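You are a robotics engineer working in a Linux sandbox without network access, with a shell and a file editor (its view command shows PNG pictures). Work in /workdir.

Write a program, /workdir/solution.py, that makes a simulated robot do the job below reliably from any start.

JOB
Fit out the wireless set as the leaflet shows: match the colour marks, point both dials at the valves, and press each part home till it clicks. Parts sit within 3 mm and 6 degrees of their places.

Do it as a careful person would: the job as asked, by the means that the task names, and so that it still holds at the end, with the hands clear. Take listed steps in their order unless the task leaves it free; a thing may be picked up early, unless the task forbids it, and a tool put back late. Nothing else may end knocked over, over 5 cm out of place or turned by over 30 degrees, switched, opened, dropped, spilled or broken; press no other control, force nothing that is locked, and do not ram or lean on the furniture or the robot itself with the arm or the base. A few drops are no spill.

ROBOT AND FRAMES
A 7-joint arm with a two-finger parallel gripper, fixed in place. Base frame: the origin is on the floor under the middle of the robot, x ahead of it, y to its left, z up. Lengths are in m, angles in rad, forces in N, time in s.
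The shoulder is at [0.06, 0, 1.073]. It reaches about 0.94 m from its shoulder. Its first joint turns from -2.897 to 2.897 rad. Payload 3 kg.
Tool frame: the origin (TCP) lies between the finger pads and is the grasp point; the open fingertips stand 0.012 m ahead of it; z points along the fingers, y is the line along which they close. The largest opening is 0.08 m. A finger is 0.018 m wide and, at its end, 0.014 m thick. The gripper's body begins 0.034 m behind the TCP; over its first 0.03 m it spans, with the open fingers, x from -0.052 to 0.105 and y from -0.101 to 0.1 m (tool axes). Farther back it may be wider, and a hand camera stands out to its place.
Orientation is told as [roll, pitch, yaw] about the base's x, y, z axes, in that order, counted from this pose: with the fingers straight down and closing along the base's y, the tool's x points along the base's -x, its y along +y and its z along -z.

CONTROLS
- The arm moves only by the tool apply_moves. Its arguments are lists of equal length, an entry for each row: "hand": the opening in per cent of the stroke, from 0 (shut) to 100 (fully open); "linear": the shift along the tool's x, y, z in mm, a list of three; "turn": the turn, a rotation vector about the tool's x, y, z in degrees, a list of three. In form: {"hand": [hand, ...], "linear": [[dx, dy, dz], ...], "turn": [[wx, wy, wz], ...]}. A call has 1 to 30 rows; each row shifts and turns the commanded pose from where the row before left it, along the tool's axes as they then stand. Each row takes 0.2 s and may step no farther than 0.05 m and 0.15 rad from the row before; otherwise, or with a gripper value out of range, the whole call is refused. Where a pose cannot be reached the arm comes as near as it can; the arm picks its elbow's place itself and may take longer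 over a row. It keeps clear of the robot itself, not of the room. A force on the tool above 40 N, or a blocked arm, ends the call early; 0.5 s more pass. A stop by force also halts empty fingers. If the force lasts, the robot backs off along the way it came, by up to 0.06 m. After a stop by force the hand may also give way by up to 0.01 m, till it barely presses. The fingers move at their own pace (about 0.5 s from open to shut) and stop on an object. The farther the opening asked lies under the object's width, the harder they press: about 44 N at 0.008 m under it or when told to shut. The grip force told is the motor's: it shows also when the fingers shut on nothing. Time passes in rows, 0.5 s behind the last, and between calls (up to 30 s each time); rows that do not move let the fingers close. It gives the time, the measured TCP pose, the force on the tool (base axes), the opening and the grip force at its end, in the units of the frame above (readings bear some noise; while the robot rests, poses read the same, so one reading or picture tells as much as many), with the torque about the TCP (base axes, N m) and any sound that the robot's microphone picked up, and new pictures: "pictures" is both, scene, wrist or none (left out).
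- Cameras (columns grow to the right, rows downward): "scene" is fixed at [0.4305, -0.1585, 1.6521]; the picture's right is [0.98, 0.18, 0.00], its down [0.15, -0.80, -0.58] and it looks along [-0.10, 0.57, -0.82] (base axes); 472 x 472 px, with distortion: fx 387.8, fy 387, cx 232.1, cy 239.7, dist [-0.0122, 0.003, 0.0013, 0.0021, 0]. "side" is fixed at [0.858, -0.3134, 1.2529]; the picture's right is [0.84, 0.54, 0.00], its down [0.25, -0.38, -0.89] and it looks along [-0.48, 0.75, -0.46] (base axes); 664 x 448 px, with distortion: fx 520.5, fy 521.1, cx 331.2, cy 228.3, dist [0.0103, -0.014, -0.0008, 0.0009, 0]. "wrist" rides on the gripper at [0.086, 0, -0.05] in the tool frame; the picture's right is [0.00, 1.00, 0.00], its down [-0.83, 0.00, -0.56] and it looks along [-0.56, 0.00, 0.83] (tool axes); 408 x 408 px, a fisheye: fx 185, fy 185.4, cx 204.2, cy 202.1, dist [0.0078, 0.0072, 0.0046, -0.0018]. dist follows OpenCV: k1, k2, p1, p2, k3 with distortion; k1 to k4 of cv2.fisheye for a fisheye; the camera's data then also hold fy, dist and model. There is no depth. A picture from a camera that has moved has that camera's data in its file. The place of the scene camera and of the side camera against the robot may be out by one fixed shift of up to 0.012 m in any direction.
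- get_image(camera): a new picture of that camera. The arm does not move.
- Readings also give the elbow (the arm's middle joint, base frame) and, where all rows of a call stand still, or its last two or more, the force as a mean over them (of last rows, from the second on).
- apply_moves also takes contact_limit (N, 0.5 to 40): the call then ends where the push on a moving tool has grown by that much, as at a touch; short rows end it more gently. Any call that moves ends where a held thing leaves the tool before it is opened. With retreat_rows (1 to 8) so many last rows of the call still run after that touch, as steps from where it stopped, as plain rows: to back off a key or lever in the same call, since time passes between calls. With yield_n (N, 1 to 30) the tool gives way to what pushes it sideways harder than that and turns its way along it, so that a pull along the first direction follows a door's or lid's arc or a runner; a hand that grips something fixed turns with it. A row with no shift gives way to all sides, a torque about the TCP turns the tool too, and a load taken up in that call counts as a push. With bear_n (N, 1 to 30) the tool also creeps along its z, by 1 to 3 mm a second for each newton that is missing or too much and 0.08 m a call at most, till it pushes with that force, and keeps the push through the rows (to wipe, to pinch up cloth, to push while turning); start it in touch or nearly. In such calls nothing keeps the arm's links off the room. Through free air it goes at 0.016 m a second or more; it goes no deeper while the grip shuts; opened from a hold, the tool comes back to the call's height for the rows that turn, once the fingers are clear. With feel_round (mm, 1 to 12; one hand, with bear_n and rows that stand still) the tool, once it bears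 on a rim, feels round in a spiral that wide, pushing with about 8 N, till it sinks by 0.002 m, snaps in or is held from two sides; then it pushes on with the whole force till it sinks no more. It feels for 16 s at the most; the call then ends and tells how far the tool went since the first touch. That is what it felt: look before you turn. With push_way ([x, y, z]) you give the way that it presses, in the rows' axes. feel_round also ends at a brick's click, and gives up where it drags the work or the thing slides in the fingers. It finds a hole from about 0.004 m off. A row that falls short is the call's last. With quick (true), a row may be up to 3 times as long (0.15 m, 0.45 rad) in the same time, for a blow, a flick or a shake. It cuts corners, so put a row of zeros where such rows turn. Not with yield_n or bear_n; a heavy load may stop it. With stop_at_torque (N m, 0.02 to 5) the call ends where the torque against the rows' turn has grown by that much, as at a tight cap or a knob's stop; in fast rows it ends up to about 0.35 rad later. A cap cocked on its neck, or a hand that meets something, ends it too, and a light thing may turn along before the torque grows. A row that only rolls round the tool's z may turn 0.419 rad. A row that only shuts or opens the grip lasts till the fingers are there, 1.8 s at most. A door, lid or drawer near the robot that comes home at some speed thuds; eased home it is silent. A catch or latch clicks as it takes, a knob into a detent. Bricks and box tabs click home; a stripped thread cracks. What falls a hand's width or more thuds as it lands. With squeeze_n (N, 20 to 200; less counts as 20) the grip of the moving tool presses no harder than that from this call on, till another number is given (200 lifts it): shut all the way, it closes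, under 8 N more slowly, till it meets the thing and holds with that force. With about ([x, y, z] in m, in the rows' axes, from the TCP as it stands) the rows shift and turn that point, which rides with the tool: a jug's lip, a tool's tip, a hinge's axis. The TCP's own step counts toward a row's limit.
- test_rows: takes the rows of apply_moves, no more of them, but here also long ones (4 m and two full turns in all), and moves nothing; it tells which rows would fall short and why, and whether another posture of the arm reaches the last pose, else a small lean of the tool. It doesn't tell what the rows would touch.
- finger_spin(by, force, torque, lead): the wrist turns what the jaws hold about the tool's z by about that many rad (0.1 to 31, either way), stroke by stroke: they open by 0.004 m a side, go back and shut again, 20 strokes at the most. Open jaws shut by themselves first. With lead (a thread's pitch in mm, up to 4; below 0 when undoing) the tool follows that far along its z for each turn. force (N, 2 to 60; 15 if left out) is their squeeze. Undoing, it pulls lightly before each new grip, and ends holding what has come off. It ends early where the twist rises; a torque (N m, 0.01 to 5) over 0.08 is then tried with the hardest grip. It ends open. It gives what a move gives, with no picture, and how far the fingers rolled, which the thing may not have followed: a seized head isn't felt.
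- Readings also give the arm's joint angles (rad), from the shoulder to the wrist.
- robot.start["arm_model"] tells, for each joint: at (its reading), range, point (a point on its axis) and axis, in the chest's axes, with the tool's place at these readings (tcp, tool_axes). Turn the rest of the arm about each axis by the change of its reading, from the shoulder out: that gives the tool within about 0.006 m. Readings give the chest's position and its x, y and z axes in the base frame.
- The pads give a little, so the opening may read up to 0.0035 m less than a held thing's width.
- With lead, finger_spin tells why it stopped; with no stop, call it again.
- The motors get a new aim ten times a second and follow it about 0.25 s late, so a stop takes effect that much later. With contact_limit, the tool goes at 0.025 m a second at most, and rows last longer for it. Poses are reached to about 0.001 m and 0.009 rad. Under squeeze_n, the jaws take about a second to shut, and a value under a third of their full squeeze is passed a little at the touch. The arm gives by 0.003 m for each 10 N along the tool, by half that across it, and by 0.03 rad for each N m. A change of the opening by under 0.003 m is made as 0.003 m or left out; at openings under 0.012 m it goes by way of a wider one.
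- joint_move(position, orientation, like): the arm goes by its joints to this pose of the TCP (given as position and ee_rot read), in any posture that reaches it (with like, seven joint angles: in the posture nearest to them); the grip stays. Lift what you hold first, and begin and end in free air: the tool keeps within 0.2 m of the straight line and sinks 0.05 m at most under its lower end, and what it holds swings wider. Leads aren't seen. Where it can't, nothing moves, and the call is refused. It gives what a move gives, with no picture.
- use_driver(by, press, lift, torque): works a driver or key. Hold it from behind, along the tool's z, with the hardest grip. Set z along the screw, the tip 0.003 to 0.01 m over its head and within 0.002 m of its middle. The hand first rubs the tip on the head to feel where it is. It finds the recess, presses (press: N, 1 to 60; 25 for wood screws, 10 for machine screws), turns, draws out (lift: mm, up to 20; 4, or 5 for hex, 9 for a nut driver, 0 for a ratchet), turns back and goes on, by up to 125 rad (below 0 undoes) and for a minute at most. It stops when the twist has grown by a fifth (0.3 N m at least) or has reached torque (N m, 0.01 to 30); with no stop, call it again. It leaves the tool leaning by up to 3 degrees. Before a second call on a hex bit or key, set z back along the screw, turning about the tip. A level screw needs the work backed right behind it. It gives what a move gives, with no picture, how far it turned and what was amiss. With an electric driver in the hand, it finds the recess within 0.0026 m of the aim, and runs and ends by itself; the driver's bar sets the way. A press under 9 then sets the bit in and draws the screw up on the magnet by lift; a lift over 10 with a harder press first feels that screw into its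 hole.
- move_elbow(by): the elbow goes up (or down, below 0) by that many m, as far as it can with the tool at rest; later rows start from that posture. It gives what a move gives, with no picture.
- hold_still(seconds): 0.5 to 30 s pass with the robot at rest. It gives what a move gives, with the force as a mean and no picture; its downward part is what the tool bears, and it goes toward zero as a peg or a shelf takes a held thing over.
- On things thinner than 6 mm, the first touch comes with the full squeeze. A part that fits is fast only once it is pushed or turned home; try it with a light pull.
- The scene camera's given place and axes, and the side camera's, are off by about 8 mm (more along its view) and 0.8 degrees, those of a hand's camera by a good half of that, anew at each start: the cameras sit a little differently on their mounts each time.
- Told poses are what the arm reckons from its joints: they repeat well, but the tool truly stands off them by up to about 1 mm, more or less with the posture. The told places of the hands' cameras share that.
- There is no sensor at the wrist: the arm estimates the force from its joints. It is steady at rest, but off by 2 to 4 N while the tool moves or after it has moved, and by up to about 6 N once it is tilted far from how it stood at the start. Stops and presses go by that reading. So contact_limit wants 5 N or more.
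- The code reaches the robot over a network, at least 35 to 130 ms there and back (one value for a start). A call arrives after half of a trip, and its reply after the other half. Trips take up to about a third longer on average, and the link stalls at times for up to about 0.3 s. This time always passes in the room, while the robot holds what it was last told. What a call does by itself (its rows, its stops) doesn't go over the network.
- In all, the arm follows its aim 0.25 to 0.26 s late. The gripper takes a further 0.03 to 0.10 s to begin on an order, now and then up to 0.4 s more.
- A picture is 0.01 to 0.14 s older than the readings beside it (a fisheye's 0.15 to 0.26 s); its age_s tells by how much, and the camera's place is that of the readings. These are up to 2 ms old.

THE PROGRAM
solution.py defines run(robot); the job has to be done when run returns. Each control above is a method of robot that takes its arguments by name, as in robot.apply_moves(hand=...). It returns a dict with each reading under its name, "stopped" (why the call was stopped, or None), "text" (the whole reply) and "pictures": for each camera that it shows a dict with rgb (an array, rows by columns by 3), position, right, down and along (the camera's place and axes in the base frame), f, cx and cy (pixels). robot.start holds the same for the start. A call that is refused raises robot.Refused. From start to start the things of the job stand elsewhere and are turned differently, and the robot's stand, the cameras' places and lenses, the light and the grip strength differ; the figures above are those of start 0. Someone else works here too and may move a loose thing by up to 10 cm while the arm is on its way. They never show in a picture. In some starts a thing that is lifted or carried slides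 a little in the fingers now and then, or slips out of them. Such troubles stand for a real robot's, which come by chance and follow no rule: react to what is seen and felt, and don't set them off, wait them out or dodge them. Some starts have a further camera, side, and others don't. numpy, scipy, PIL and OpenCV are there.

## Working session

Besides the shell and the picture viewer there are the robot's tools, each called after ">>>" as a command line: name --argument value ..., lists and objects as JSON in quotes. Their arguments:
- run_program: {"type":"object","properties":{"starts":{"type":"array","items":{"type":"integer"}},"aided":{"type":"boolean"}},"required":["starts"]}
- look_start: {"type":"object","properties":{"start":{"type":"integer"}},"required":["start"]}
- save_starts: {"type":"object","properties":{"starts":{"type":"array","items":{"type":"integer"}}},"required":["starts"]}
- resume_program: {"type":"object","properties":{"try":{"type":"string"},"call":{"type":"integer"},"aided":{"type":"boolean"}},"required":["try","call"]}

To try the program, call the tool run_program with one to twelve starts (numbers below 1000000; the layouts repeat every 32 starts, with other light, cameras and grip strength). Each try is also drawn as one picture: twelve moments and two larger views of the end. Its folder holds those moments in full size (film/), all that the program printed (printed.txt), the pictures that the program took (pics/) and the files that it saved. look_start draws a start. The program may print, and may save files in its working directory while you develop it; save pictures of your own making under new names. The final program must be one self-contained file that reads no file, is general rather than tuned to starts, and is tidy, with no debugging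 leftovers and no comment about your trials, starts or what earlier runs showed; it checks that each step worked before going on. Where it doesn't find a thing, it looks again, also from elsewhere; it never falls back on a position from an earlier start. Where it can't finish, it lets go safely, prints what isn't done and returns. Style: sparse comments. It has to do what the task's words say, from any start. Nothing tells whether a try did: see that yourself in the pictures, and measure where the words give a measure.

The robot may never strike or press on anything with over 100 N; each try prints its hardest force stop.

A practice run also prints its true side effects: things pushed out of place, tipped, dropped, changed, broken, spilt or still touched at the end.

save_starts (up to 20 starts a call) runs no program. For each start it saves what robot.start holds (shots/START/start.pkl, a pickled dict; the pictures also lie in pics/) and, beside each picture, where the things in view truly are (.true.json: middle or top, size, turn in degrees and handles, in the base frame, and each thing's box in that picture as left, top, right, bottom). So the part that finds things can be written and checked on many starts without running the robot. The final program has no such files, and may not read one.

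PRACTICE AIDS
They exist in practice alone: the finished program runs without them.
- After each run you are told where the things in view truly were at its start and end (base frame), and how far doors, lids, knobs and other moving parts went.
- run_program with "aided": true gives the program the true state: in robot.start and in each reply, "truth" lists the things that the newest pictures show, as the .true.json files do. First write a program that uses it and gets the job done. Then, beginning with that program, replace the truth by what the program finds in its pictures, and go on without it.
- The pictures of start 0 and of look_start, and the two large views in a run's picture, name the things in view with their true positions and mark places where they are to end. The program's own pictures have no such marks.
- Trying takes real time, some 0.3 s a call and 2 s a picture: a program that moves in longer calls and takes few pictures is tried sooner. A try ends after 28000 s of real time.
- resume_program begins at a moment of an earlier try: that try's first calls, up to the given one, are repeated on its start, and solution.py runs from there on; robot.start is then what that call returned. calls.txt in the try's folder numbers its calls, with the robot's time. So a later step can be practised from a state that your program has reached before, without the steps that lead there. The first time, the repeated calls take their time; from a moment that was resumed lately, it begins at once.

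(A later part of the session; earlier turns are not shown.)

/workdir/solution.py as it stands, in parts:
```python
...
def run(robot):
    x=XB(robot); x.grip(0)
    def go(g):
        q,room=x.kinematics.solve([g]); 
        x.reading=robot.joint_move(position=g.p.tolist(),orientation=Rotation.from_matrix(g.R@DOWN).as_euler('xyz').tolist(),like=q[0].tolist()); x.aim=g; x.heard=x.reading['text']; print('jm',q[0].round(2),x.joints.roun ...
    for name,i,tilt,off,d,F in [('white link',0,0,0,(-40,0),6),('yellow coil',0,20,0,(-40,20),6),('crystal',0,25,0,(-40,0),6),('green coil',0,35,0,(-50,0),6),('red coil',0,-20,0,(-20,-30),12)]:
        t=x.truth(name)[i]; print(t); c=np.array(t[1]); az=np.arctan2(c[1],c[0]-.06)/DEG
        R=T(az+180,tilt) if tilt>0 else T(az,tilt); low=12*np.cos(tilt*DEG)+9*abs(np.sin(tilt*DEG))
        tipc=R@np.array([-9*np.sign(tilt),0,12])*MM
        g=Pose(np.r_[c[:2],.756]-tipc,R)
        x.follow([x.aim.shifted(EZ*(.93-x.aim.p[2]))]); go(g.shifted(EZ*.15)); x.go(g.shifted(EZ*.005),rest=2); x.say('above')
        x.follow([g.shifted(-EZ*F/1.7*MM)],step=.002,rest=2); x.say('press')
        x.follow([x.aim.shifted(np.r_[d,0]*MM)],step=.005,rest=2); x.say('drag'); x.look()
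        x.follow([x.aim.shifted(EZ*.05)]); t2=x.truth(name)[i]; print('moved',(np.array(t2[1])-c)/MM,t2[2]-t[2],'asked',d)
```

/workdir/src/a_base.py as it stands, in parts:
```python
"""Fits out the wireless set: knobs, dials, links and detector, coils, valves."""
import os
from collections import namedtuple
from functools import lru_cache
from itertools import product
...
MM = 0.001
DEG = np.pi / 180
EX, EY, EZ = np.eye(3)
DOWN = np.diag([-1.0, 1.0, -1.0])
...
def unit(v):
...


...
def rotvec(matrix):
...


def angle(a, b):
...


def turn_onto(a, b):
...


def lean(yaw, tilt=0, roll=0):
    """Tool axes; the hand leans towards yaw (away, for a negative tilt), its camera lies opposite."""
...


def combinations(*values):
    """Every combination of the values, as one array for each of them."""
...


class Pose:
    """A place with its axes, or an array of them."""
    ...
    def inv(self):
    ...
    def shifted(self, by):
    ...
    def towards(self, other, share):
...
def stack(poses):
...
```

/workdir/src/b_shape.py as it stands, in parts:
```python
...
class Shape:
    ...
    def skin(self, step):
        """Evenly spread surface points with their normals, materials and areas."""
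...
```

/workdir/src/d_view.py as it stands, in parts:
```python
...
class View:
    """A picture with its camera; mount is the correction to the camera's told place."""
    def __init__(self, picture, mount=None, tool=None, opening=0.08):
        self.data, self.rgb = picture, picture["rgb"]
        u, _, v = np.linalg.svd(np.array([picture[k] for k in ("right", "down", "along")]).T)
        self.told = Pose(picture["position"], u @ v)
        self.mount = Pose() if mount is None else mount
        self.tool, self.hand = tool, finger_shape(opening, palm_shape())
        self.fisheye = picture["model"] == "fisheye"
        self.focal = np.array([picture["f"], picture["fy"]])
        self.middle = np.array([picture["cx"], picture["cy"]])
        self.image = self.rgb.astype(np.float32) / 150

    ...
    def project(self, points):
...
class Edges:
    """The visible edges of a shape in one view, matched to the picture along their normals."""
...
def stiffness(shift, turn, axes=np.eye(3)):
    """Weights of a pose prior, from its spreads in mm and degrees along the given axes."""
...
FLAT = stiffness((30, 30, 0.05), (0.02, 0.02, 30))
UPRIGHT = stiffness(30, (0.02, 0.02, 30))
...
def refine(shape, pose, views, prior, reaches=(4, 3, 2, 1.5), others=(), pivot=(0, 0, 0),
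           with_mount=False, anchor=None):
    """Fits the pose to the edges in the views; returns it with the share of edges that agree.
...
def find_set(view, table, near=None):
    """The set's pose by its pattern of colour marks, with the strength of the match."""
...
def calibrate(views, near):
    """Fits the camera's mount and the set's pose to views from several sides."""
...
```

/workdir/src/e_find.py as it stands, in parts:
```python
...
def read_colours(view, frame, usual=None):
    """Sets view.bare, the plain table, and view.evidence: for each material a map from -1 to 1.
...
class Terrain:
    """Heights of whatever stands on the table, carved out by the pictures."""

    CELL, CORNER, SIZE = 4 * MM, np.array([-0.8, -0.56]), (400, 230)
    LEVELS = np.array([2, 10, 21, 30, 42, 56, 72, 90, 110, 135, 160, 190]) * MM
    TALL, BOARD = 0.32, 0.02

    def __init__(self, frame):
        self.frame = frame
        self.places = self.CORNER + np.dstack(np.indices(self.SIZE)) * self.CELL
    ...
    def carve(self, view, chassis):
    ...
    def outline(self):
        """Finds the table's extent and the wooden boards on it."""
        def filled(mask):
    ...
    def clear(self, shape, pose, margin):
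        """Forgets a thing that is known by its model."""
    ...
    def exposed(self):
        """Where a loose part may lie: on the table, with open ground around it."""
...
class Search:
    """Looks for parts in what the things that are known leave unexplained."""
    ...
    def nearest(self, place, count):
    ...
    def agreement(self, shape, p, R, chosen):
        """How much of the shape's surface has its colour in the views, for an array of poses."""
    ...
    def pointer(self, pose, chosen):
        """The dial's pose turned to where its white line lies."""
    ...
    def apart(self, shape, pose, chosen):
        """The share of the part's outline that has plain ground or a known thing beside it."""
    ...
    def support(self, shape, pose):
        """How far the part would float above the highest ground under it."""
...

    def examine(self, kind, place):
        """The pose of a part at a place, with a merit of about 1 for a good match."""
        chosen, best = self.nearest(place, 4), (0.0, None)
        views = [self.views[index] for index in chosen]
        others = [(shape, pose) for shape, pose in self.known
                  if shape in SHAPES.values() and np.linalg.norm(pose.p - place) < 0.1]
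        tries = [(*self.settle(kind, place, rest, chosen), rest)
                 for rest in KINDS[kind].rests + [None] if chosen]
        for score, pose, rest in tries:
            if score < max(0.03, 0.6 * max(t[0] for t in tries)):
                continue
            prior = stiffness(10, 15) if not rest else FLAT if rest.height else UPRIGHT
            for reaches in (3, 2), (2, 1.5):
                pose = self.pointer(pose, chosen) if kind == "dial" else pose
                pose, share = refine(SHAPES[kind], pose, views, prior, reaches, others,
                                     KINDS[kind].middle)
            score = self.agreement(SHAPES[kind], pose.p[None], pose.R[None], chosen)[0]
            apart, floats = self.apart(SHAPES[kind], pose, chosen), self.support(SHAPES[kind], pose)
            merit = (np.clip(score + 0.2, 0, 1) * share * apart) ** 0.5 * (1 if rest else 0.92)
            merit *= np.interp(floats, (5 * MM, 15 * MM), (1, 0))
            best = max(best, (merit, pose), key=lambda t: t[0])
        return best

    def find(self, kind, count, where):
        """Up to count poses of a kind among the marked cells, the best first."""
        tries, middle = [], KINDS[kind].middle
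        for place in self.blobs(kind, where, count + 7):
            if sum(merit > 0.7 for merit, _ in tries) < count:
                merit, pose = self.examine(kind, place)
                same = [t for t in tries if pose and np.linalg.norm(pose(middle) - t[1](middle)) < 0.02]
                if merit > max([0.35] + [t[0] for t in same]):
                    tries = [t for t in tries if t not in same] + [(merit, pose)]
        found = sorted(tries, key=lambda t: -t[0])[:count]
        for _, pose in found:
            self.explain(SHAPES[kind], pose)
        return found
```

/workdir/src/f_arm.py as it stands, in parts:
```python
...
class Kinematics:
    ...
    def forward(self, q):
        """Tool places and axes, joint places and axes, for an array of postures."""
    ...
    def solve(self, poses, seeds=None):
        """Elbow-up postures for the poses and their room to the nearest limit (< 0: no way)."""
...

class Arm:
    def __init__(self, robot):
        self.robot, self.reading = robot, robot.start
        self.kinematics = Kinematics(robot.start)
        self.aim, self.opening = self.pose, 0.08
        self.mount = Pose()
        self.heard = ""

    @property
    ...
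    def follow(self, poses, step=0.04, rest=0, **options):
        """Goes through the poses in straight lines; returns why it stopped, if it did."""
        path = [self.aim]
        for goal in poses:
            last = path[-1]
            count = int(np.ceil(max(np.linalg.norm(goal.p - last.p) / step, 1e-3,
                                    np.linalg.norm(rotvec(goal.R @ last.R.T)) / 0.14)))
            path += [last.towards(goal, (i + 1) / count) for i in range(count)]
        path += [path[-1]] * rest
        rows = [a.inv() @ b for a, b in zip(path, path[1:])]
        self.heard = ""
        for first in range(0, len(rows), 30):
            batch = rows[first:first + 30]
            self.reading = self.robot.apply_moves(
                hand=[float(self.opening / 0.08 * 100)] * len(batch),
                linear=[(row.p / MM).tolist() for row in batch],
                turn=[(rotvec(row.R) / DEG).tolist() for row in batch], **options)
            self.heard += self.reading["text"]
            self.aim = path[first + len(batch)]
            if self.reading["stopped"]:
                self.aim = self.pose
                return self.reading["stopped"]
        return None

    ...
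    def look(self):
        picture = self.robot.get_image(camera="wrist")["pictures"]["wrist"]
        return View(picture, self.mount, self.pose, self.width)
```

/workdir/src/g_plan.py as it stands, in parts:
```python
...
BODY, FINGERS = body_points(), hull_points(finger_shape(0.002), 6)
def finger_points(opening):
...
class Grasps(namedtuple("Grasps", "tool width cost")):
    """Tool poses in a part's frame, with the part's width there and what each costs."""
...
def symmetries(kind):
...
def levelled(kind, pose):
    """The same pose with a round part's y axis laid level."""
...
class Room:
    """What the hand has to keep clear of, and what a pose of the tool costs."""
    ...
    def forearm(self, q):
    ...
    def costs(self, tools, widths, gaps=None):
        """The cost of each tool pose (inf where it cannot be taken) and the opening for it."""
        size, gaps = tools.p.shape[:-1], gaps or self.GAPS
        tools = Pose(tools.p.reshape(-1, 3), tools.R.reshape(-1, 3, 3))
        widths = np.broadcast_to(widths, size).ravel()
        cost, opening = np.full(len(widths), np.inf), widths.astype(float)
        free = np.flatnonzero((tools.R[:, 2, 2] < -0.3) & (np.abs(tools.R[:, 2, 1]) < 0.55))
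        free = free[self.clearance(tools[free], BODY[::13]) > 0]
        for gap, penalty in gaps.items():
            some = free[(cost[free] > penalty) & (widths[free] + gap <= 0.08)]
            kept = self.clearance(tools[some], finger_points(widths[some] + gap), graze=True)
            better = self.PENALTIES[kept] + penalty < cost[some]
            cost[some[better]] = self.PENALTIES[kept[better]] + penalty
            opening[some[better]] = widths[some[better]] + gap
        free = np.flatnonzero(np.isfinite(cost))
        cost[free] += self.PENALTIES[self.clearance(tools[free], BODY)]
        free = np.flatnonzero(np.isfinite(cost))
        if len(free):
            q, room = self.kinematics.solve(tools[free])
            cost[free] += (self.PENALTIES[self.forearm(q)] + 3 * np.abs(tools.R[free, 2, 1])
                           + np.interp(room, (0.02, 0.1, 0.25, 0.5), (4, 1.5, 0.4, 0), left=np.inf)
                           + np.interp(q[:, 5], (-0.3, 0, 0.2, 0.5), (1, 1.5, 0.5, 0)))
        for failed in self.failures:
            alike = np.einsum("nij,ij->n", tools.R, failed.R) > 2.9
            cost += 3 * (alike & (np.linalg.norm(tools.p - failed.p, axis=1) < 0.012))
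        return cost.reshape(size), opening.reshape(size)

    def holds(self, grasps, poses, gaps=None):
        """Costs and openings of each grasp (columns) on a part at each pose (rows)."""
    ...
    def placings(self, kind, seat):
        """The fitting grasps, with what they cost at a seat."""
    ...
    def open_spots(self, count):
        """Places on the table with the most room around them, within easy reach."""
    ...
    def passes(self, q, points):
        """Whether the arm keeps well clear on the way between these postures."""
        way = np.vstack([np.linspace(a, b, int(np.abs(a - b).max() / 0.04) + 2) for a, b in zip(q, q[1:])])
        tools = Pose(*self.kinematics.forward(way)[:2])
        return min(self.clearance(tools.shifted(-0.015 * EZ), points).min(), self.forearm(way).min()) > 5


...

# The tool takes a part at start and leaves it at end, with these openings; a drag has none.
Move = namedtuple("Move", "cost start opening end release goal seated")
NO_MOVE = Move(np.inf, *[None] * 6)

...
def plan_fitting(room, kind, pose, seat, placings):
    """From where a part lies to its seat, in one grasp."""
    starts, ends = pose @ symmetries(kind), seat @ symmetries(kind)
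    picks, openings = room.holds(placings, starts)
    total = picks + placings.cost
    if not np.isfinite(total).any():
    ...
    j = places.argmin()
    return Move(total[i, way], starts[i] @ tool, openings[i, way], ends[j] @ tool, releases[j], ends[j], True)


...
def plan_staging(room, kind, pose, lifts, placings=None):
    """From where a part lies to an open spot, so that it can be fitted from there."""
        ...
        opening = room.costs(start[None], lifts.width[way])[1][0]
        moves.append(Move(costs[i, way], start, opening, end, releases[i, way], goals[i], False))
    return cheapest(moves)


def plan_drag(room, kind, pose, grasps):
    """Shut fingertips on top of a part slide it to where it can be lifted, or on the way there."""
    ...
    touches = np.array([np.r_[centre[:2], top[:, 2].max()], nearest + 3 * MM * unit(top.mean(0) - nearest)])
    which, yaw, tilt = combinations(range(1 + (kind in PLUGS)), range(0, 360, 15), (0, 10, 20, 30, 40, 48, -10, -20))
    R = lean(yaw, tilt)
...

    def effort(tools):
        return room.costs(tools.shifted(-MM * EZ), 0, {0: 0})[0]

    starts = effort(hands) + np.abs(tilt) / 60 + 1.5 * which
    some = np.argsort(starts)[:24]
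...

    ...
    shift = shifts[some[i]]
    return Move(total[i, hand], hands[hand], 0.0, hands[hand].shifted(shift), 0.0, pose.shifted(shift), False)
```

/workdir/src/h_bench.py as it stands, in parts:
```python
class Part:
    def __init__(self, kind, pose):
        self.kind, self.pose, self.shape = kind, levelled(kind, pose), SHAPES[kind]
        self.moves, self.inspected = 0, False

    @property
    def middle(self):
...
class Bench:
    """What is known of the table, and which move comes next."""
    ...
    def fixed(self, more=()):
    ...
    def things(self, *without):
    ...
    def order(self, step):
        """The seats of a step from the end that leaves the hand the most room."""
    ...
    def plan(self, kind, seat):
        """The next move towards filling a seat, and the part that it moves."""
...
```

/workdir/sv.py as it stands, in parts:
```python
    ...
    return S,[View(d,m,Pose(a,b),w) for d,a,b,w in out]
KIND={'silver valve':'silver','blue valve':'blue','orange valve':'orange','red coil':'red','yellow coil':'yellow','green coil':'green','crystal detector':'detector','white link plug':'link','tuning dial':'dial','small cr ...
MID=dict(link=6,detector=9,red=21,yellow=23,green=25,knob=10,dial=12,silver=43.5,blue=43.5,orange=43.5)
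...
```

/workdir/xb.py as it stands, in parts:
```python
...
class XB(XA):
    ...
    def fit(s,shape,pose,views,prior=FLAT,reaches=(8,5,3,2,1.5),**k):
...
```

```bash
cd /workdir; python3 - <<'E'
s=open('/workdir/src/f_arm.py').read()
a=s.index("class Arm:")
s=s[:a]+'''class Trouble(Exception):
    """Things are not as they were taken to be."""


class Arm:
    CAMERA = np.array([0.086, 0, -0.05])

    def __init__(self, robot):
        self.robot, self.reading = robot, robot.start
        self.kinematics = Kinematics(robot.start)
        self.aim, self.opening = self.pose, 0.08
        self.mount, self.clicked = Pose(), False

    @property
    def pose(self):
        turn = Rotation.from_euler("xyz", self.reading["ee_rot"]).as_matrix()
        return Pose(self.reading["position"], turn @ DOWN)

    @property
    def joints(self):
        return np.array(self.reading["joint angles"])

    @property
    def width(self):
        return self.reading["width"]

    @property
    def force(self):
        return np.array(self.reading["ft_force"])

    def take(self, reading, aim):
        self.reading = reading
        self.aim = self.pose if reading["stopped"] else aim
        self.clicked |= bool(re.search(r"heard:.*(snap|click)", reading["text"]))
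        dev_reading(self) #dev
        return reading["stopped"]

    def follow(self, *poses, step=0.04, rest=0, **options):
        """Goes through the poses in straight lines; returns why it stopped, if it did."""
        path = [self.aim]
        for goal in poses:
            last = path[-1]
            count = int(np.ceil(max(np.linalg.norm(goal.p - last.p) / step, 1e-3,
                                    np.linalg.norm(rotvec(goal.R @ last.R.T)) / 0.14)))
            path += [last.towards(goal, (i + 1) / count) for i in range(count)]
        path += [path[-1]] * rest
        rows = [a.inv() @ b for a, b in zip(path, path[1:])]
        for first in range(0, len(rows), 30):
            batch = rows[first:first + 30]
            reading = self.robot.apply_moves(
                hand=[float(self.opening / 0.08 * 100)] * len(batch),
                linear=[(row.p / MM).tolist() for row in batch],
                turn=[(rotvec(row.R) / DEG).tolist() for row in batch], **options)
            if self.take(reading, path[first + len(batch)]):
                return reading["stopped"]
        return None

    def swing(self, goal, q):
        """Goes by the joints to a pose, in pieces that stray little from straight lines."""
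        way = np.linspace(self.joints, q, 21)
        p, R, _, _ = self.kinematics.forward(way)
        if (np.linalg.norm(p - np.linspace(p[0], p[-1], 21), axis=1).max() > 0.13
                or p[:, 2].min() < min(p[0, 2], p[-1, 2]) - 0.03):
            self.swing(Pose(p[10], R[10]), way[10])
        angles = Rotation.from_matrix(goal.R @ DOWN).as_euler("xyz")
        reading = self.robot.joint_move(position=goal.p.tolist(), orientation=angles.tolist(),
                                        like=q.tolist())
        if self.take(reading, goal):
            raise Trouble(reading["stopped"])

    def settle(self, goal, **options):
        """Goes to a pose and takes out what error is left."""
        stopped = self.follow(goal, rest=1, **options)
        for _ in range(2):
            error = goal.p - self.pose.p
            if not stopped and 0.45 * MM < np.linalg.norm(error) < 4 * MM:
                stopped = self.follow(self.aim.shifted(error), rest=1)
        return stopped

    def press(self, limit, lowest):
        """Pushes straight down, giving way to the sides, till it clicks."""
        while not self.clicked and self.force[2] < limit and self.pose.p[2] > lowest:
            aside = self.force * [1, 1, 0]
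            aside *= 0.2 * (np.linalg.norm(aside) > 1.5)
            down = np.clip((limit - self.force[2]) / 6, 1, 2)
            stopped = self.follow(self.aim.shifted((aside - down * EZ) * MM), rest=1)
            note("press", (self.pose.p[2] - lowest) / MM, self.force, (self.pose.p - self.aim.p) / MM) #dev
            if stopped or self.pose.p[2] - self.aim.p[2] > 0.035:
                break
        self.follow(Pose(self.pose.p, self.aim.R), rest=1)

    def grip(self, opening):
        if abs(opening - self.opening) > 0.5 * MM:
            self.opening = float(np.clip(opening, 0, 0.08))
            self.follow(rest=1)

    def look(self):
        picture = self.robot.get_image(camera="wrist")["pictures"]["wrist"]
        return View(picture, self.mount, self.pose, self.width)
'''
open('/workdir/src/f_arm.py','w').write(s)

s=open('/workdir/src/a_base.py').read()
s=s.replace("import os\n","import os\nimport re\n")
open('/workdir/src/a_base.py','w').write(s)

s=open('/workdir/src/g_plan.py').read()
s=s.replace('''        """Whether the arm keeps well clear on the way between these postures."""''','''        """How many of the MARGINS the arm keeps on the way through these postures."""''')
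s=s.replace("self.forearm(way).min()) > 5","self.forearm(way).min())")
s=s.replace('''# The tool takes a part at start and leaves it at end, with these openings; a drag has none.
Move = namedtuple("Move", "cost start opening end release goal seated")
NO_MOVE = Move(np.inf, *[None] * 6)''','''# The tool takes a part of this width at start and leaves it at end; a drag has no width.
Move = namedtuple("Move", "cost width start opening end release goal seated")
NO_MOVE = Move(np.inf, *[None] * 7)''')
s=s.replace("Move(total[i, way], starts[i] @ tool, openings[i, way], ends[j] @ tool, releases[j], ends[j], True)","Move(total[i, way], placings.width[way], starts[i] @ tool, openings[i, way],\n                ends[j] @ tool, releases[j], ends[j], True)")
s=s.replace("Move(costs[i, way], start, opening, end, releases[i, way], goals[i], False))","Move(costs[i, way], lifts.width[way], start, opening, end, releases[i, way],\n                          goals[i], False))")
s=s.replace("Move(total[i, hand], hands[hand], 0.0, hands[hand].shifted(shift), 0.0, pose.shifted(shift), False)","Move(total[i, hand], 0, hands[hand], 0, hands[hand].shifted(shift), 0, pose.shifted(shift), False)")
a=s.index("    which, yaw, tilt = combinations(range(1 +"); b=s.index("    def effort")
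s=s[:a]+'''    hands, awkward = fingertips(touches[:1 + (kind in PLUGS)])

'''+s[b:]
s=s.replace("starts = effort(hands) + np.abs(tilt) / 60 + 1.5 * which","starts = effort(hands) + awkward")
s=s.replace('''def plan_drag(''','''def fingertips(places, edge=0.009):
    """Tool poses that set the shut fingertips on one of the places, and how awkward each is."""
    which, yaw, tilt = combinations(range(len(places)), range(0, 360, 15), (0, 10, 20, 30, 40, 48, -10, -20))
    R = lean(yaw, tilt)
    reach = 0.012 * R[:, :, 2] - edge * np.sign(tilt)[:, None] * R[:, :, 0]
    return Pose(places[which.astype(int)] - reach, R), np.abs(tilt) / 60 + 1.5 * which


def plan_drag(''')
open('/workdir/src/g_plan.py','w').write(s)

s=open('/workdir/src/e_find.py').read()
a=s.index("    def examine("); b=s.index("    def find(")
s=s[:a]+'''    def rate(self, kind, pose, prior, chosen):
        """Fits a part's edges from a pose; returns a merit, about 1 for a good match, and the fit."""
        shape, views = SHAPES[kind], [self.views[index] for index in chosen]
        others = [(other, at) for other, at in self.known
                  if other in SHAPES.values() and np.linalg.norm(at.p - pose.p) < 0.1]
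        for reaches in (4, 3, 2), (2, 1.5):
            pose = self.pointer(pose, chosen) if kind == "dial" else pose
            pose, share = refine(shape, pose, views, prior, reaches, others, KINDS[kind].middle)
        score = self.agreement(shape, pose.p[None], pose.R[None], chosen)[0]
        merit = (np.clip(score + 0.2, 0, 1) * share * self.apart(shape, pose, chosen)) ** 0.5
        return merit * np.interp(self.support(shape, pose), (5 * MM, 15 * MM), (1, 0)), pose

    def examine(self, kind, place, rests=None):
        """The merit and pose of the part that best explains what is seen at a place."""
        chosen, best = self.nearest(place, 4), (0.0, None)
        tries = [(*self.settle(kind, place, rest, chosen), rest)
                 for rest in rests or KINDS[kind].rests + [None] if chosen]
        for score, pose, rest in tries:
            if score > max(0.03, 0.6 * max(t[0] for t in tries)):
                prior = stiffness(10, 15) if not rest else FLAT if rest.height else UPRIGHT
                merit, pose = self.rate(kind, pose, prior, chosen)
                best = max(best, (merit * (1 if rest else 0.92), pose), key=lambda t: t[0])
        return best

'''+s[b:]
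open('/workdir/src/e_find.py','w').write(s)

s=open('/workdir/src/h_bench.py').read()
s=s.replace('''    def __init__(self, kind, pose):
        self.kind, self.pose, self.shape = kind, levelled(kind, pose), SHAPES[kind]
        self.moves, self.inspected = 0, False
''','''    def __init__(self, kind, pose, merit=1.0):
        self.kind, self.pose, self.shape = kind, levelled(kind, pose), SHAPES[kind]
        self.merit, self.moves, self.inspected = merit, 0, False
''')
open('/workdir/src/h_bench.py','w').write(s)
E
cat > src/i_job.py <<'E'


# ---------------------------------------------------------------- the job

# Where the hand's camera looks from: its place over the set in mm, the tool's yaw and tilt.
ROUND_THE_SET = ((0, -150, 270, 0, 0), (60, -90, 230, 80, 20), (-60, -90, 230, -80, 20),
                 (0, -70, 230, -170, 10), (0, -220, 190, 0, -25), (0, -70, 260, 0, 30))
OVER_THE_TABLE = ((0, -150, 270, 0, 0), (-250, -60, 290, 20, 5), (-330, -190, 280, 30, 0),
                  (-330, -340, 270, 30, 0), (-110, -350, 250, 0, 0), (0, -220, 200, 0, -25),
                  (110, -350, 250, 0, 0), (330, -340, 270, -30, 0), (330, -190, 280, -20, 0),
                  (270, -60, 280, -10, 5))
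FROM_ELSEWHERE = ((480, -270, 280, -30, 0), (200, -220, 240, 0, 0), (190, -20, 270, 0, 20),
                  (0, 0, 270, 0, 25), (-190, -20, 270, 0, 20), (-200, -220, 240, 0, 0),
                  (-480, -300, 300, 30, 0))
# How far above its seat a part meets the rim of its socket.
ENTRY = {kind: 12 * MM if kind in PLUGS else 8.3 * MM if kind in VALVES else 9.5 * MM for kind in KINDS}
OFFSETS = [radius * MM * np.array([np.cos(a), np.sin(a), 0]) for radius, count in ((0, 1), (2, 6), (3.8, 12))
           for a in np.arange(count) * 2 * np.pi / count]


def lifted(tool, by):
    """The tool drawn back upwards, square to the line along which its fingers close."""
    return tool.shifted(by * unit(EZ - tool.R[:, 1] * tool.R[2, 1]))


def matched(kind, pose, like):
    """Of the poses that look the same, the one nearest to another."""
    if kind == "knob" or kind in VALVES:
        return Pose(pose.p, turn_onto(like.R[:, 2], pose.R[:, 2]) @ like.R)
    return max(pose @ symmetries(kind), key=lambda twin: (twin.R * like.R).sum())


class Job:
    def __init__(self, robot):
        self.robot, self.arm = robot, Arm(robot)
        self.kinematics = self.arm.kinematics
        self.bench, self.colour, self.held, self.phantoms = None, None, None, []

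    # ------------------------------------------------------------ getting about

    def tour(self, frame, stops):
        """Pictures from high above the table."""
        views = []
        for *place, yaw, tilt in stops:
            R = frame.R @ lean(90 + yaw, tilt)
            tool = Pose(frame(np.array(place) * MM) - R @ Arm.CAMERA, R)
            inwards = unit((self.kinematics.shoulder - tool.p) * [1, 1, 0])
            tools = tool.shifted(np.arange(0, 0.3, 0.02)[:, None] * inwards)
            q, room = self.kinematics.solve(tools)
            for i in np.flatnonzero(room > 0.1)[:1]:
                self.arm.swing(tools[i], q[i])
                self.arm.follow(rest=1)
                views.append(self.arm.look())
        return views

    def travel(self, goal):
        """Up, across and down to a pose, clear of all that is known."""
        arm, room = self.arm, self.bench.room()
        points = np.vstack([BODY[::3], finger_points(arm.width)[::2]])
        if self.held:
            points = np.vstack([points, self.held.pose(self.held.shape.skin(7)[0])])
        ends, routes = stack([arm.aim, goal]), []
        low = ends(points)[..., 2].min(1) - self.bench.chassis.p[2]
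        outwards = (ends.p - self.kinematics.shoulder) * [1, 1, 0]
        for radius, height in product((1, 0.62, 0.5), (0.06, 0.11, 0.16, 0.21)):
            high = ends.shifted(np.maximum(height - low, 0)[:, None] * EZ)
            inner = high.shifted(np.minimum(radius / np.linalg.norm(outwards, axis=1) - 1, 0)[:, None] * outwards)
            way = stack([high[0], inner[0], inner[1], high[1]])
            seeds = [arm.joints] * 2 + [self.kinematics.solve(goal[None])[0][0]] * 2
            q, slack = self.kinematics.solve(way, seeds)
            if slack[1:].min() > 0.01:
                routes.append((room.passes(q, points), way, q))
                if routes[-1][0] == len(room.MARGINS):
                    break
        kept, way, q = max(routes, key=lambda route: route[0], default=(0, None, None))
        note("travel", kept, len(routes)) #dev
        if kept < 2:
            self.bench.failures.append(goal)
            raise Trouble("no clear way")
        if way.p[0, 2] > arm.aim.p[2] + MM:
            self.check(arm.follow(way[0]))
        for i in (1, 2, 3):
            if i == 2 or np.linalg.norm(way.p[i] - way.p[i - 1]) > MM:
                arm.swing(way[i], q[i])
        self.check(arm.follow(goal, step=0.02, rest=1))

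    def check(self, stopped):
        if stopped:
            raise Trouble(stopped)

    def rise(self):
        """Straight up till the hand is above everything on the table."""
        tool = self.arm.aim
        low = tool(np.vstack([BODY, FINGERS]))[:, 2].min() - self.bench.chassis.p[2]
        if low < 0.16:
            self.arm.follow(lifted(tool, 0.02), lifted(tool, 0.02).shifted(max(0.14 - low, 0) * EZ))

    # ------------------------------------------------------------ looking

    def locate(self):
        """Finds the set, and with it how the hand's camera sits."""
        for attempt, table in enumerate((0.74, 0.74, 0.71, 0.77)):
            pictures = self.robot.start["pictures"]
            if attempt:
                pictures = {name: self.robot.get_image(camera=name)["pictures"][name] for name in pictures}
            views = [View(picture) for name, picture in pictures.items() if name == "scene" or attempt]
            near, _ = max((find_set(view, table, find_set(view, table)[0]) for view in views),
                          key=lambda found: found[1])
            chassis = calibrate(self.tour(near, ROUND_THE_SET), near)
            if chassis:
                self.bench = Bench(self.kinematics, chassis)
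                return
        raise Trouble("the set was not found")

    def relocate(self, view):
        """Takes the set's pose anew from a picture of it from above."""
        chassis = self.bench.chassis
        pose, share = refine(SET, chassis, [view], FLAT, (4, 3, 2, 1.5))
        if share < 0.45:
            pose, share = refine(SET, find_set(view, chassis.p[2])[0], [view], FLAT, (12, 8, 5, 3, 2, 1.5))
        note("relocate", share, (pose.p - chassis.p) / MM, rotvec(pose.R @ chassis.R.T) / DEG) #dev
        if share > 0.45 and np.abs(pose(0.1 * np.eye(3)) - chassis(0.1 * np.eye(3))).max() > 1.2 * MM:
            self.bench.chassis = pose

    def read(self, view, carve=False):
        terrain = self.bench.terrain
        colour = read_colours(view, terrain.frame, self.colour)
        self.colour = colour if self.colour is None else self.colour
        if carve:
            terrain.carve(view, self.bench.chassis)
        return view

    def survey(self):
        """Maps the table afresh and finds all parts that are not fitted yet."""
        bench, views = self.bench, []
        self.arm.grip(0.08)
        self.travel(Pose(bench.chassis((0, -0.24, 0.32)), bench.chassis.R @ lean(90))) if bench.loose else None
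        bench.terrain = terrain = Terrain(bench.terrain.frame)
        wanted = Counter(kind for step in STEPS for kind, _ in step) - Counter(kind for kind, _ in bench.fitted)
        for stops in OVER_THE_TABLE, FROM_ELSEWHERE:
            new = self.tour(terrain.frame, stops)
            if not views:
                self.relocate(new[0])
            views += [self.read(view, carve=True) for view in new]
            terrain.outline()
            terrain.clear(PLINTH, bench.chassis, 6 * MM)
            search, where = Search(views, terrain, bench.fixed()), terrain.exposed()
            bench.loose = []
            for kind in (kind for kind in KINDS if wanted[kind]):
                doubted = [place for other, place in self.phantoms if other == kind]
                bench.loose += [Part(kind, pose, merit)
                                for merit, pose in search.find(kind, wanted[kind], where, doubted)]
            if sum(part.merit > 0.45 for part in bench.loose) == wanted.total():
                break
        for part in bench.loose:
            terrain.clear(part.shape, part.pose, 0.012)
        dev_survey(self, views) #dev

    def search(self, views, part):
        near = [(shape, pose) for shape, pose in self.bench.things(part)
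                if np.linalg.norm(pose(shape.skin(12)[0]) - part.middle, axis=1).min() < 0.1]
        return Search(views, self.bench.terrain, near)

    def inspect(self, part):
        """Looks closely at a part from two sides, and around it if it is not there."""
        bench, views = self.bench, []
        self.arm.grip(0.08)
        side, yaw, tilt = combinations(range(7), range(0, 360, 30), (-20, 0, 20, 35))
        R, at = lean(yaw, tilt), side * np.pi / 3
        sights = unit(np.c_[np.cos(at), np.sin(at), 0 * at] * 0.6 * (side[:, None] > 0) + EZ)
        tools = Pose(part.middle + 0.175 * sights - R @ Arm.CAMERA, R)
        seen = -np.einsum("ni,nij->nj", sights, R)
        costs = bench.room().costs(tools.shifted(-0.015 * EZ), 0.08, {0: 0})[0] + 0.7 * (side > 0)
        costs[(seen @ [-0.56, 0, 0.83] < 0.78) | (seen[:, 0] < -0.6)] = np.inf
        for _ in range(2):
            i = (costs - np.einsum("nij,ij->n", R, self.arm.aim.R) / 4).argmin()
            if np.isfinite(costs[i]):
                self.travel(tools[i])
                views.append(self.read(self.arm.look(), carve=True))
                costs += 10 * np.maximum(sights @ sights[i] - 0.8, 0) ** 0.5
        search = self.search(views, part)
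        merit, pose = search.examine(part.kind, part.middle)
        if merit < 0.55 and views:
            around = np.linalg.norm(bench.terrain.places - bench.terrain.frame.inv()(part.middle)[:2], axis=2) < 0.13
            merit, pose = max([(merit, pose), *search.find(part.kind, 1, around & bench.terrain.table)],
                              key=lambda found: found[0])
        dev_seen("inspect", self, part, merit, pose, views) #dev
        if merit < 0.45:
            self.phantoms += [(part.kind, part.middle)] * (part.merit < 0.55)
            bench.loose.remove(part)
            raise Trouble(f"lost sight of a {part.kind}")
        part.pose, part.merit, part.inspected = levelled(part.kind, pose), merit, True
        bench.terrain.clear(part.shape, part.pose, 0.008)

    def recheck(self, part):
        """The part's pose as seen from just above it, if it still lies about where it did."""
        kind, view = part.kind, self.read(self.arm.look())
        search = self.search([view], part)
        height = part.middle[2] - self.bench.chassis.p[2]
        flat = [rest for rest in KINDS[kind].rests if rest.height
                and abs(rest.height - height) < 2.5 * MM and abs(rest.R[2, 2] - part.pose.R[2, 2]) < 0.06]
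        if flat:
            merit, pose = search.examine(kind, part.middle, flat[:1])
        else:
            merit, pose = search.rate(kind, part.pose, stiffness((3, 3, 0.7), 1.5), [0])
        dev_seen("recheck", self, part, merit, pose, [view]) #dev
        if merit < min(0.5, 0.8 * part.merit):
            return None
        return matched(kind, pose, part.pose)

    # ------------------------------------------------------------ handling

    def approach(self, part, move):
        """Hovers over a part; returns the move as corrected by a last look, if it still holds."""
        self.arm.grip(move.opening)
        self.travel(lifted(move.start, 0.02).shifted(0.02 * EZ))
        pose = self.recheck(part)
        if pose is None:
            self.bench.failures += [move.start] * part.inspected
            return self.inspect(part)
        change, part.pose = pose @ part.pose.inv(), pose
        start = change @ move.start
        before, now = self.bench.room(part).costs(stack([move.start, start]), move.opening, {0: 0})[0]
        if np.linalg.norm(start.p - move.start.p) > 0.012 or np.trace(change.R) < 2.93 or now > before + 3:
            part.pose = levelled(part.kind, pose)
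            return None
        if not move.width:
            move = move._replace(end=start.shifted(move.end.p - move.start.p))
        self.check(self.arm.follow(lifted(start, 0.022)))
        return move._replace(start=start)

    def drag(self, part, move):
        arm = self.arm
        arm.follow(move.start.shifted(-0.006 * EZ), contact_limit=6)
        sunk = np.clip(arm.pose.p[2] - move.start.p[2], -4 * MM, 4 * MM) - 3 * MM
        arm.follow(move.start.shifted(sunk * EZ), step=0.002)
        note("drag", sunk / MM, arm.force) #dev
        arm.follow(move.end.shifted(sunk * EZ), step=0.005, rest=1, contact_limit=16)
        note("dragged", (arm.pose.p - move.end.p) / MM, arm.force) #dev
        part.pose = part.pose.shifted((arm.pose.p - move.start.p) * [1, 1, 0])
        arm.follow(arm.aim.shifted(0.03 * EZ))

    def pick(self, part, move):
        """Takes a part and lifts it; returns whether it is in the hand."""
        arm = self.arm
        arm.settle(move.start, contact_limit=8)
        error = move.start.inv()(arm.pose.p)
        if np.linalg.norm(error) < 2.5 * MM:
            arm.grip(0)
            note("gripped", arm.width / MM, move.width / MM, error / MM, arm.force) #dev
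        if arm.opening or not -6 * MM < arm.width - move.width < 2.5 * MM:
            note("missed", error / MM, arm.force) #dev
            self.bench.failures.append(move.start)
            arm.grip(move.opening)
            arm.follow(lifted(move.start, 0.025))
            return False
        self.bench.loose.remove(part)
        self.held, part.pose = part, (move.start.inv() @ part.pose).shifted(-error * [1, 0, 1])
        dev_held("closed", self) #dev
        self.check(arm.follow(lifted(arm.aim, 0.03), step=0.01))
        return True

    def let_go(self, opening):
        arm, part = self.arm, self.held
        pose, self.held = arm.pose @ part.pose, None
        arm.grip(opening)
        arm.follow(lifted(arm.aim, 0.025), step=0.01)
        return pose

    def put_down(self, move):
        arm, part = self.arm, self.held
        self.travel(move.end.shifted(0.03 * EZ))
        arm.follow(move.end, contact_limit=6, rest=1)
        note("put", (arm.pose.p - move.end.p) / MM, arm.force) #dev
        self.let_go(move.release)
        part.pose = move.goal
        self.bench.loose.append(part)

    def put_aside(self):
        """Lays what the hand holds on an open spot."""
        part, here = self.held, self.arm.pose
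        grasp = Grasps(part.pose.inv()[None], np.array([self.arm.width + 2 * MM]), np.zeros(1))
        move = plan_staging(self.bench.room(), part.kind, here @ part.pose, grasp)
        if np.isinf(move.cost):
            spot = next(self.bench.room().open_spots(1))
            R = self.bench.chassis.R @ lean(90)
            points = np.vstack([FINGERS, part.pose(part.shape.skin(3)[0])])
            end = Pose(spot - (points @ R[2]).min() * EZ, R)
            move = Move(0, 0, None, 0, end, 0.08, end @ part.pose, False)
        self.put_down(move)

    def align(self, move):
        """From a picture over the seat: the tool's pose with the held part home."""
        arm, part, bench = self.arm, self.held, self.bench
        view = arm.look()
        pose, share = fit_held(part.kind, arm.pose @ part.pose, view)
        others = bench.fixed()[2:] + [(part.shape, pose)]
        near, seen = refine(SET, bench.chassis, [view], stiffness((0.5, 0.5, 0.2), (0.02, 0.02, 0.2)),
                            (4, 3, 2, 1.5), others, bench.chassis.inv()(move.goal.p))
        dev_align(self, view, pose, share, near, seen, move) #dev
        if share < 0.3 or seen < 0.3:
            raise Trouble("the part or the set is not where it should be")
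        part.pose = arm.pose.inv() @ pose
        seat = matched(part.kind, near @ bench.chassis.inv() @ move.goal, pose)
        goal = seat @ part.pose.inv()
        if np.isinf(bench.room().costs(goal[None], move.release, {0: 0})[0][0]):
            goal = Pose(seat.p - move.end.R @ part.pose.p, move.end.R)
            if np.trace((goal @ part.pose).R.T @ seat.R) < 1 + 2 * np.cos(5 * DEG):
                raise Trouble("the part has slipped")
        return goal

    def insert(self, move):
        """Feels the held part into its socket and presses it; returns whether it clicked."""
        arm, kind = self.arm, self.held.kind
        entry = ENTRY[kind]
        self.travel(move.end.shifted((entry + 0.012) * EZ))
        goal = self.align(move)
        arm.clicked = False
        for offset in OFFSETS:
            offset = self.bench.chassis.R @ offset
            self.check(arm.settle(goal.shifted(offset + (entry + 3 * MM) * EZ), step=0.004))
            arm.follow(arm.aim.shifted(-8.5 * MM * EZ), step=0.002, rest=1)
            height = arm.pose.p[2] - goal.p[2]
            note("try", offset / MM, (height - entry) / MM, arm.force) #dev
            if arm.clicked or height < entry - 2.8 * MM:
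                break
            arm.follow(arm.aim.shifted(8.5 * MM * EZ), step=0.004)
        else:
            raise Trouble("the socket was not found")
        arm.press(27, goal.p[2] - 2.5 * MM)
        self.let_go(move.release)
        return arm.clicked

    def press_home(self, kind, seat):
        """Presses on top of a part with shut fingertips; returns whether it clicked."""
        arm = self.arm
        top = seat.p + EZ * SHAPES[kind].skin(1.5)[0][:, 2].max()
        hands, awkward = fingertips(top[None], 0 if kind in VALVES else 0.009)
        room = Room(self.bench.terrain, self.bench.things(), self.kinematics)
        costs = room.costs(hands.shifted(5 * MM * EZ), 0, {0: 0})[0] + 6 * awkward
        hand = hands[costs.argmin()]
        arm.follow(arm.aim.shifted(0.03 * EZ))
        arm.grip(0)
        self.travel(hand.shifted(0.025 * EZ))
        arm.settle(hand.shifted(0.014 * EZ))
        arm.clicked = False
        arm.follow(arm.aim.shifted(-0.017 * EZ), contact_limit=7)
        arm.press(36, hand.p[2] - 3 * MM)
        note("pressed", arm.clicked, (arm.pose.p - hand.p) / MM) #dev
        arm.follow(arm.aim.shifted(0.03 * EZ))
        return arm.clicked

    # ------------------------------------------------------------ the steps

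    def advance(self, kind, seat):
        """Makes one move towards filling a seat; returns whether it is filled."""
        bench = self.bench
        move, part = bench.plan(kind, seat)
        dev_plan(self, kind, seat, move, part) #dev
        unsure = [other for other in bench.loose if not other.inspected and (
            other is part and (other.merit < 0.6 or move.cost > 7) or other.kind == kind and np.isinf(move.cost))]
        if unsure:
            return self.inspect(unsure[0])
        if np.isinf(move.cost):
            raise Trouble(f"no way to get at a {kind}")
        move = self.approach(part, move)
        if not move:
            return False
        part.moves, part.inspected = part.moves + 1, False
        if not move.width:
            self.drag(part, move)
        elif not self.pick(part, move):
            self.inspect(part)
        elif not move.seated:
            self.put_down(move)
        else:
            clicked = self.insert(move)
            bench.fitted.append((kind, seat))
            if not (clicked or self.press_home(kind, bench.chassis @ seat)):
                self.unclicked.append((kind, seat))
            return True
        return False

    def recover(self):
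        """Frees the hand and takes stock again."""
        self.rise()
        if self.held and self.arm.width > 0.008:
            self.put_aside()
        self.held = None
        self.survey()

    def fill(self, kind, seat):
        troubles = 0
        for _ in range(20):
            try:
                if troubles and self.upset:
                    self.recover()
                self.upset = False
                if self.advance(kind, seat):
                    return
            except (Trouble, self.robot.Refused) as trouble:
                note("TROUBLE", trouble) #dev
                troubles, self.upset = troubles + 1, True
                if troubles > 4:
                    return

    def work(self):
        self.unclicked = []
        self.locate()
        self.survey()
        dev_stop(self) #dev
        for step in STEPS:
            for kind, seat in self.bench.order(step):
                self.fill(kind, seat)


def fit_held(kind, pose, view):
    """The pose of the part in the fingers, with the share of its edges that agree."""
    pivot = pose.inv()(view.tool.p)
    turns = (2 if kind in COILS else 0.7, 2, 2 if kind in COILS or kind == "dial" else 0.7)
    prior = stiffness((0.6, 0.2, 0.6), turns, view.tool.R)
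    return refine(SHAPES[kind], pose, [view], prior, (5, 3, 2, 1.5), pivot=pivot)


def run(robot):
    dev_begin(robot) #dev
    job = Job(robot)
    job.work()
    job.rise()
    note("DONE", len(job.bench.fitted), "unclicked", job.unclicked) #dev
E
sed -i 's/from collections import namedtuple/from collections import Counter, namedtuple/' src/a_base.py
python3 - <<'E'
s=open('/workdir/src/e_find.py').read()
s=s.replace("def find(self, kind, count, where):","def find(self, kind, count, where, doubted=()):")
s=s.replace("""            if sum(merit > 0.7 for merit, _ in tries) < count:
                merit, pose = self.examine(kind, place)
""","""            if sum(merit > 0.7 for merit, _ in tries) < count:
                merit, pose = self.examine(kind, place)
                merit -= 0.25 * any(np.linalg.norm((place - other)[:2]) < 0.025 for other in doubted)
""")
open('/workdir/src/e_find.py','w').write(s)
E
cat > devtail.py <<'E'


import sys, time, pickle, traceback
np.set_printoptions(precision=1, suppress=True, linewidth=170)
DEV = dict(robot=None, n=0, calls=0, t0=time.time(), truth=[], clock=0)
NAMES={'silver valve':'silver','blue valve':'blue','orange valve':'orange','red coil':'red','yellow coil':'yellow','green coil':'green','crystal detector':'detector','white link plug':'link','tuning dial':'dial','small cream knob':'knob'}
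MIDS=dict(link=6,detector=9,red=21,yellow=23,green=25,knob=10,dial=12,silver=43.5,blue=43.5,orange=43.5)
def note(*a): print('%4d %4.0f'%(DEV['calls'],time.time()-DEV['t0']),*[round(float(x),2) if isinstance(x,(float,np.floating)) else x for x in a],file=DEV['log'])
def dev_begin(robot):
    DEV['robot']=robot; DEV['log']=open('log.txt','w',buffering=1); DEV['t0']=time.time()
    for name in ('apply_moves','joint_move','get_image'):
        def wrap(f,name=name):
            def g(**k):
                DEV['calls']+=1; r=f(**k)
                if name=='get_image': DEV['truth']=r.get('truth',[])
                return r
            return g
        setattr(robot,name,wrap(getattr(robot,name)))
def dev_reading(arm):
    r=arm.reading; h=[l[:120] for l in r['text'].split('\n') if l.startswith('heard')]
    if r['stopped'] or h: note('  >>',str(r['stopped'])[:150],h,arm.force,'w',arm.width*1000)
def dev_true(kind,pose):
    c=pose(EZ*MIDS[kind]*MM); ts=[t for t in DEV['truth'] if NAMES.get(t['name'])==kind]
    if not ts: return ''
    t=min(ts,key=lambda t:np.linalg.norm(c-t['centre']))
    return 'ERR %s tilt %.0f/%s'%((c-t['centre'])/MM,angle(pose.R[:,2],EZ)/DEG,t['tilt'])
def dev_crop(view,shape,poses,tag):
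    P=[view.project(p(Edges(view,shape,p).points)) for p in poses]; c=view.project(poses[0](shape.skin(7)[0].mean(0)))
    lo=np.clip(c-70,0,408-140).astype(int); im=cv2.resize(view.rgb[lo[1]:lo[1]+140,lo[0]:lo[0]+140,::-1],None,fx=2.4,fy=2.4,interpolation=cv2.INTER_CUBIC)
    for px,col in zip(P,((255,0,255),(0,255,0))):
        for u in ((px-lo+.5)*2.4-.5).round().astype(int): cv2.circle(im,(int(u[0]),int(u[1])),0,col,-1)
    cv2.putText(im,'%d %s'%(DEV['calls'],tag),(2,12),0,.45,(0,255,255)); cv2.imwrite('m%04d_%s.png'%(DEV['calls'],tag.split()[0]),im)
def dev_pack(v): return (v.data,v.tool.p.copy(),v.tool.R.copy(),v.opening,v.mount.p.copy(),v.mount.R.copy())
def dev_dump(tag,job,views,**k):
    b=job.bench; T=b.terrain
    pickle.dump(dict(views=[dev_pack(v) for v in views],chassis=(b.chassis.p.copy(),b.chassis.R.copy()),frame=(T.frame.p.copy(),T.frame.R.copy()),terrain=(T.height.astype('f2'),T.boards,T.table),colour=job.colour,
        loose=[(p.kind,p.pose.p.copy(),p.pose.R.copy(),p.merit) for p in b.loose],fitted=[(k_,s.p.copy()) for k_,s in b.fitted],truth=DEV['truth'],**k),open('d%04d_%s.pkl'%(DEV['calls'],tag),'wb'))
def dev_survey(job,views):
    S=job.bench.chassis; note('survey',len(views),' '.join('%s(%.0f,%.0f)%.0f'%(p.kind[:3],*(S.inv()(p.middle)/MM)[:2],p.merit*100) for p in job.bench.loose)); dev_dump('survey',job,views)
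def dev_seen(tag,job,part,merit,pose,views):
    if pose is None: note(tag,part.kind,'NONE')
    else:
        q=matched(part.kind,pose,part.pose); note(tag,part.kind,merit,'moved',(q(KINDS[part.kind].middle)-part.middle)/MM,np.linalg.norm(rotvec(q.R@part.pose.R.T))/DEG,dev_true(part.kind,pose))
    if views: dev_crop(views[-1],part.shape,[pose or part.pose],'%s %s %.2f'%(tag,part.kind,merit)); dev_dump(tag,job,views,part=(part.kind,part.pose.p.copy(),part.pose.R.copy()))
def dev_held(tag,job):
    if not DEV.get('extra',1): return
    v=job.arm.look(); p=job.held; e=job.arm.pose@p.pose; f,sh=fit_held(p.kind,e,v); R=v.tool.R
    note(tag,sh,'d',(f.p-e.p)@R/MM,rotvec(f.R@e.R.T)@R/DEG,'model',dev_true(p.kind,e)); dev_dump(tag,job,[v],part=(p.kind,e.p.copy(),e.R.copy()))
def dev_align(job,view,pose,share,near,seen,move):
    p=job.held; e=job.arm.pose@p.pose; S=job.bench.chassis; R=view.tool.R
    note('align',p.kind,share,'d',(pose.p-e.p)@R/MM,rotvec(pose.R@e.R.T)@R/DEG,'set',seen,((near@S.inv()@move.goal).p-move.goal.p)/MM,'model',dev_true(p.kind,e),'fit',dev_true(p.kind,pose))
    dev_crop(view,p.shape,[pose],'align %s %.2f'%(p.kind,share)); dev_dump('align',job,[view],part=(p.kind,e.p.copy(),e.R.copy()),goal=(move.goal.p.copy(),move.goal.R.copy()))
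def dev_desc(S,t):
    R=S.R.T@t.R; return '(az%.0f ln%.0f cam%+.0f)'%(np.arctan2(-R[1,2],-R[0,2])/DEG,np.arccos(min(-R[2,2],1))/DEG,np.arcsin(R[2,0])/DEG)
def dev_plan(job,kind,seat,m,part):
    S=job.bench.chassis
    if np.isinf(m.cost): dev_dump('noplan',job,[]); return note('PLAN none',kind,seat.p[0]*1000)
    what='fit' if m.seated else 'drag' if not m.width else 'stage' if part.kind==kind else 'park'
    note('PLAN',what,part.kind,(S.inv()(part.middle)/MM).round(),'->',(S.inv()(m.goal(KINDS[part.kind].middle))/MM).round()[:2],'c%.1f'%m.cost,dev_desc(S,m.start),dev_desc(S,m.end))
def dev_stop(job): pass
_run=run
def run(robot):
    try: _run(robot)
    except Exception: traceback.print_exc(file=DEV['log']); print('CRASH')
E
cat > build.py <<'E'
import glob,sys
text=''.join(open(f).read() for f in sorted(glob.glob('/workdir/src/*.py')))
if 'final' in sys.argv: text=''.join(l for l in text.splitlines(True) if not l.rstrip().endswith('#dev'))
else: text+=open('/workdir/devtail.py').read()+''.join('\n'+a for a in sys.argv[1:])+'\n'
open('/workdir/solution.py','w').write(text); compile(text,'solution.py','exec')
E
sed -i 's/self.tool, self.hand = tool, finger_shape(opening, palm_shape())/&\n        self.opening = opening #dev/' src/d_view.py
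python3 build.py && python3 -c "import solution"
```

```text
(no output)
```

>>> run_program --starts '[4]' --aided true

```text
start 4: the program ran to its end; ended at 4768 s after 3145 calls; force stops 1, the hardest at 40 N; side effects: none; picture: runs/017_start4/film.png
truly, at the start (base frame, m): silver valve middle [0.494, 0.475, 0.758], turned 55.0 degrees; blue valve middle [0.712, 0.398, 0.791], turned -108.0 degrees; silver valve middle [0.732, 0.461, 0.791], turned -108.0 degrees; orange valve middle [0.752, 0.524, 0.791], turned -108.0 degrees; silver valve middle [0.653, 0.452, 0.791], turned -108.0 degrees; red coil middle [0.786, -0.075, 0.748], turned 85.0 degrees; yellow coil middle [0.551, -0.037, 0.748], turned 81.0 degrees; green coil middle [0.845, -0.184, 0.748], turned -139.0 degrees; crystal detector middle [0.533, 0.103, 0.748], turned 77.0 degrees; white link plug middle [0.441, 0.134, 0.748], turned 114.0 degrees; white link plug middle [0.466, -0.122, 0.748], turned 24.0 degrees; tuning dial middle [0.468, 0.249, 0.752], turned 144.0 degrees; tuning dial middle [0.572, 0.215, 0.752], turned -53.0 degrees; small cream knob middle [0.569, 0.313, 0.75], turned 21.0 degrees; small cream knob middle [0.518, -0.186, 0.75], turned -177.0 degrees; small cream knob middle [0.537, -0.099, 0.75], turned 33.0 degrees
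truly, at the end (base frame, m): silver valve middle [0.831, 0.18, 0.824], turned -163.0 degrees; blue valve middle [0.904, 0.254, 0.774], turned -73.0 degrees; silver valve middle [0.83, 0.056, 0.824], turned 151.0 degrees; orange valve middle [0.83, 0.119, 0.824], turned -139.0 degrees; silver valve middle [0.802, 0.491, 0.758], turned 105.0 degrees; red coil middle [0.764, 0.302, 0.816], turned -90.0 degrees; yellow coil middle [0.764, 0.248, 0.817], turned -90.0 degrees; green coil middle [0.764, 0.194, 0.82], turned -90.0 degrees; crystal detector middle [0.764, 0.142, 0.803], turned -91.0 degrees; white link plug middle [0.764, 0.096, 0.8], turned -90.0 degrees; white link plug middle [0.764, 0.052, 0.8], turned -90.0 degrees; tuning dial middle [0.692, 0.062, 0.794], turned -92.0 degrees; tuning dial middle [0.692, 0.298, 0.794], turned -90.0 degrees; small cream knob middle [0.692, 0.23, 0.793], turned -178.0 degrees; small cream knob middle [0.692, 0.18, 0.793], turned 126.0 degrees; small cream knob middle [0.692, 0.13, 0.793], turned 125.0 degrees
```

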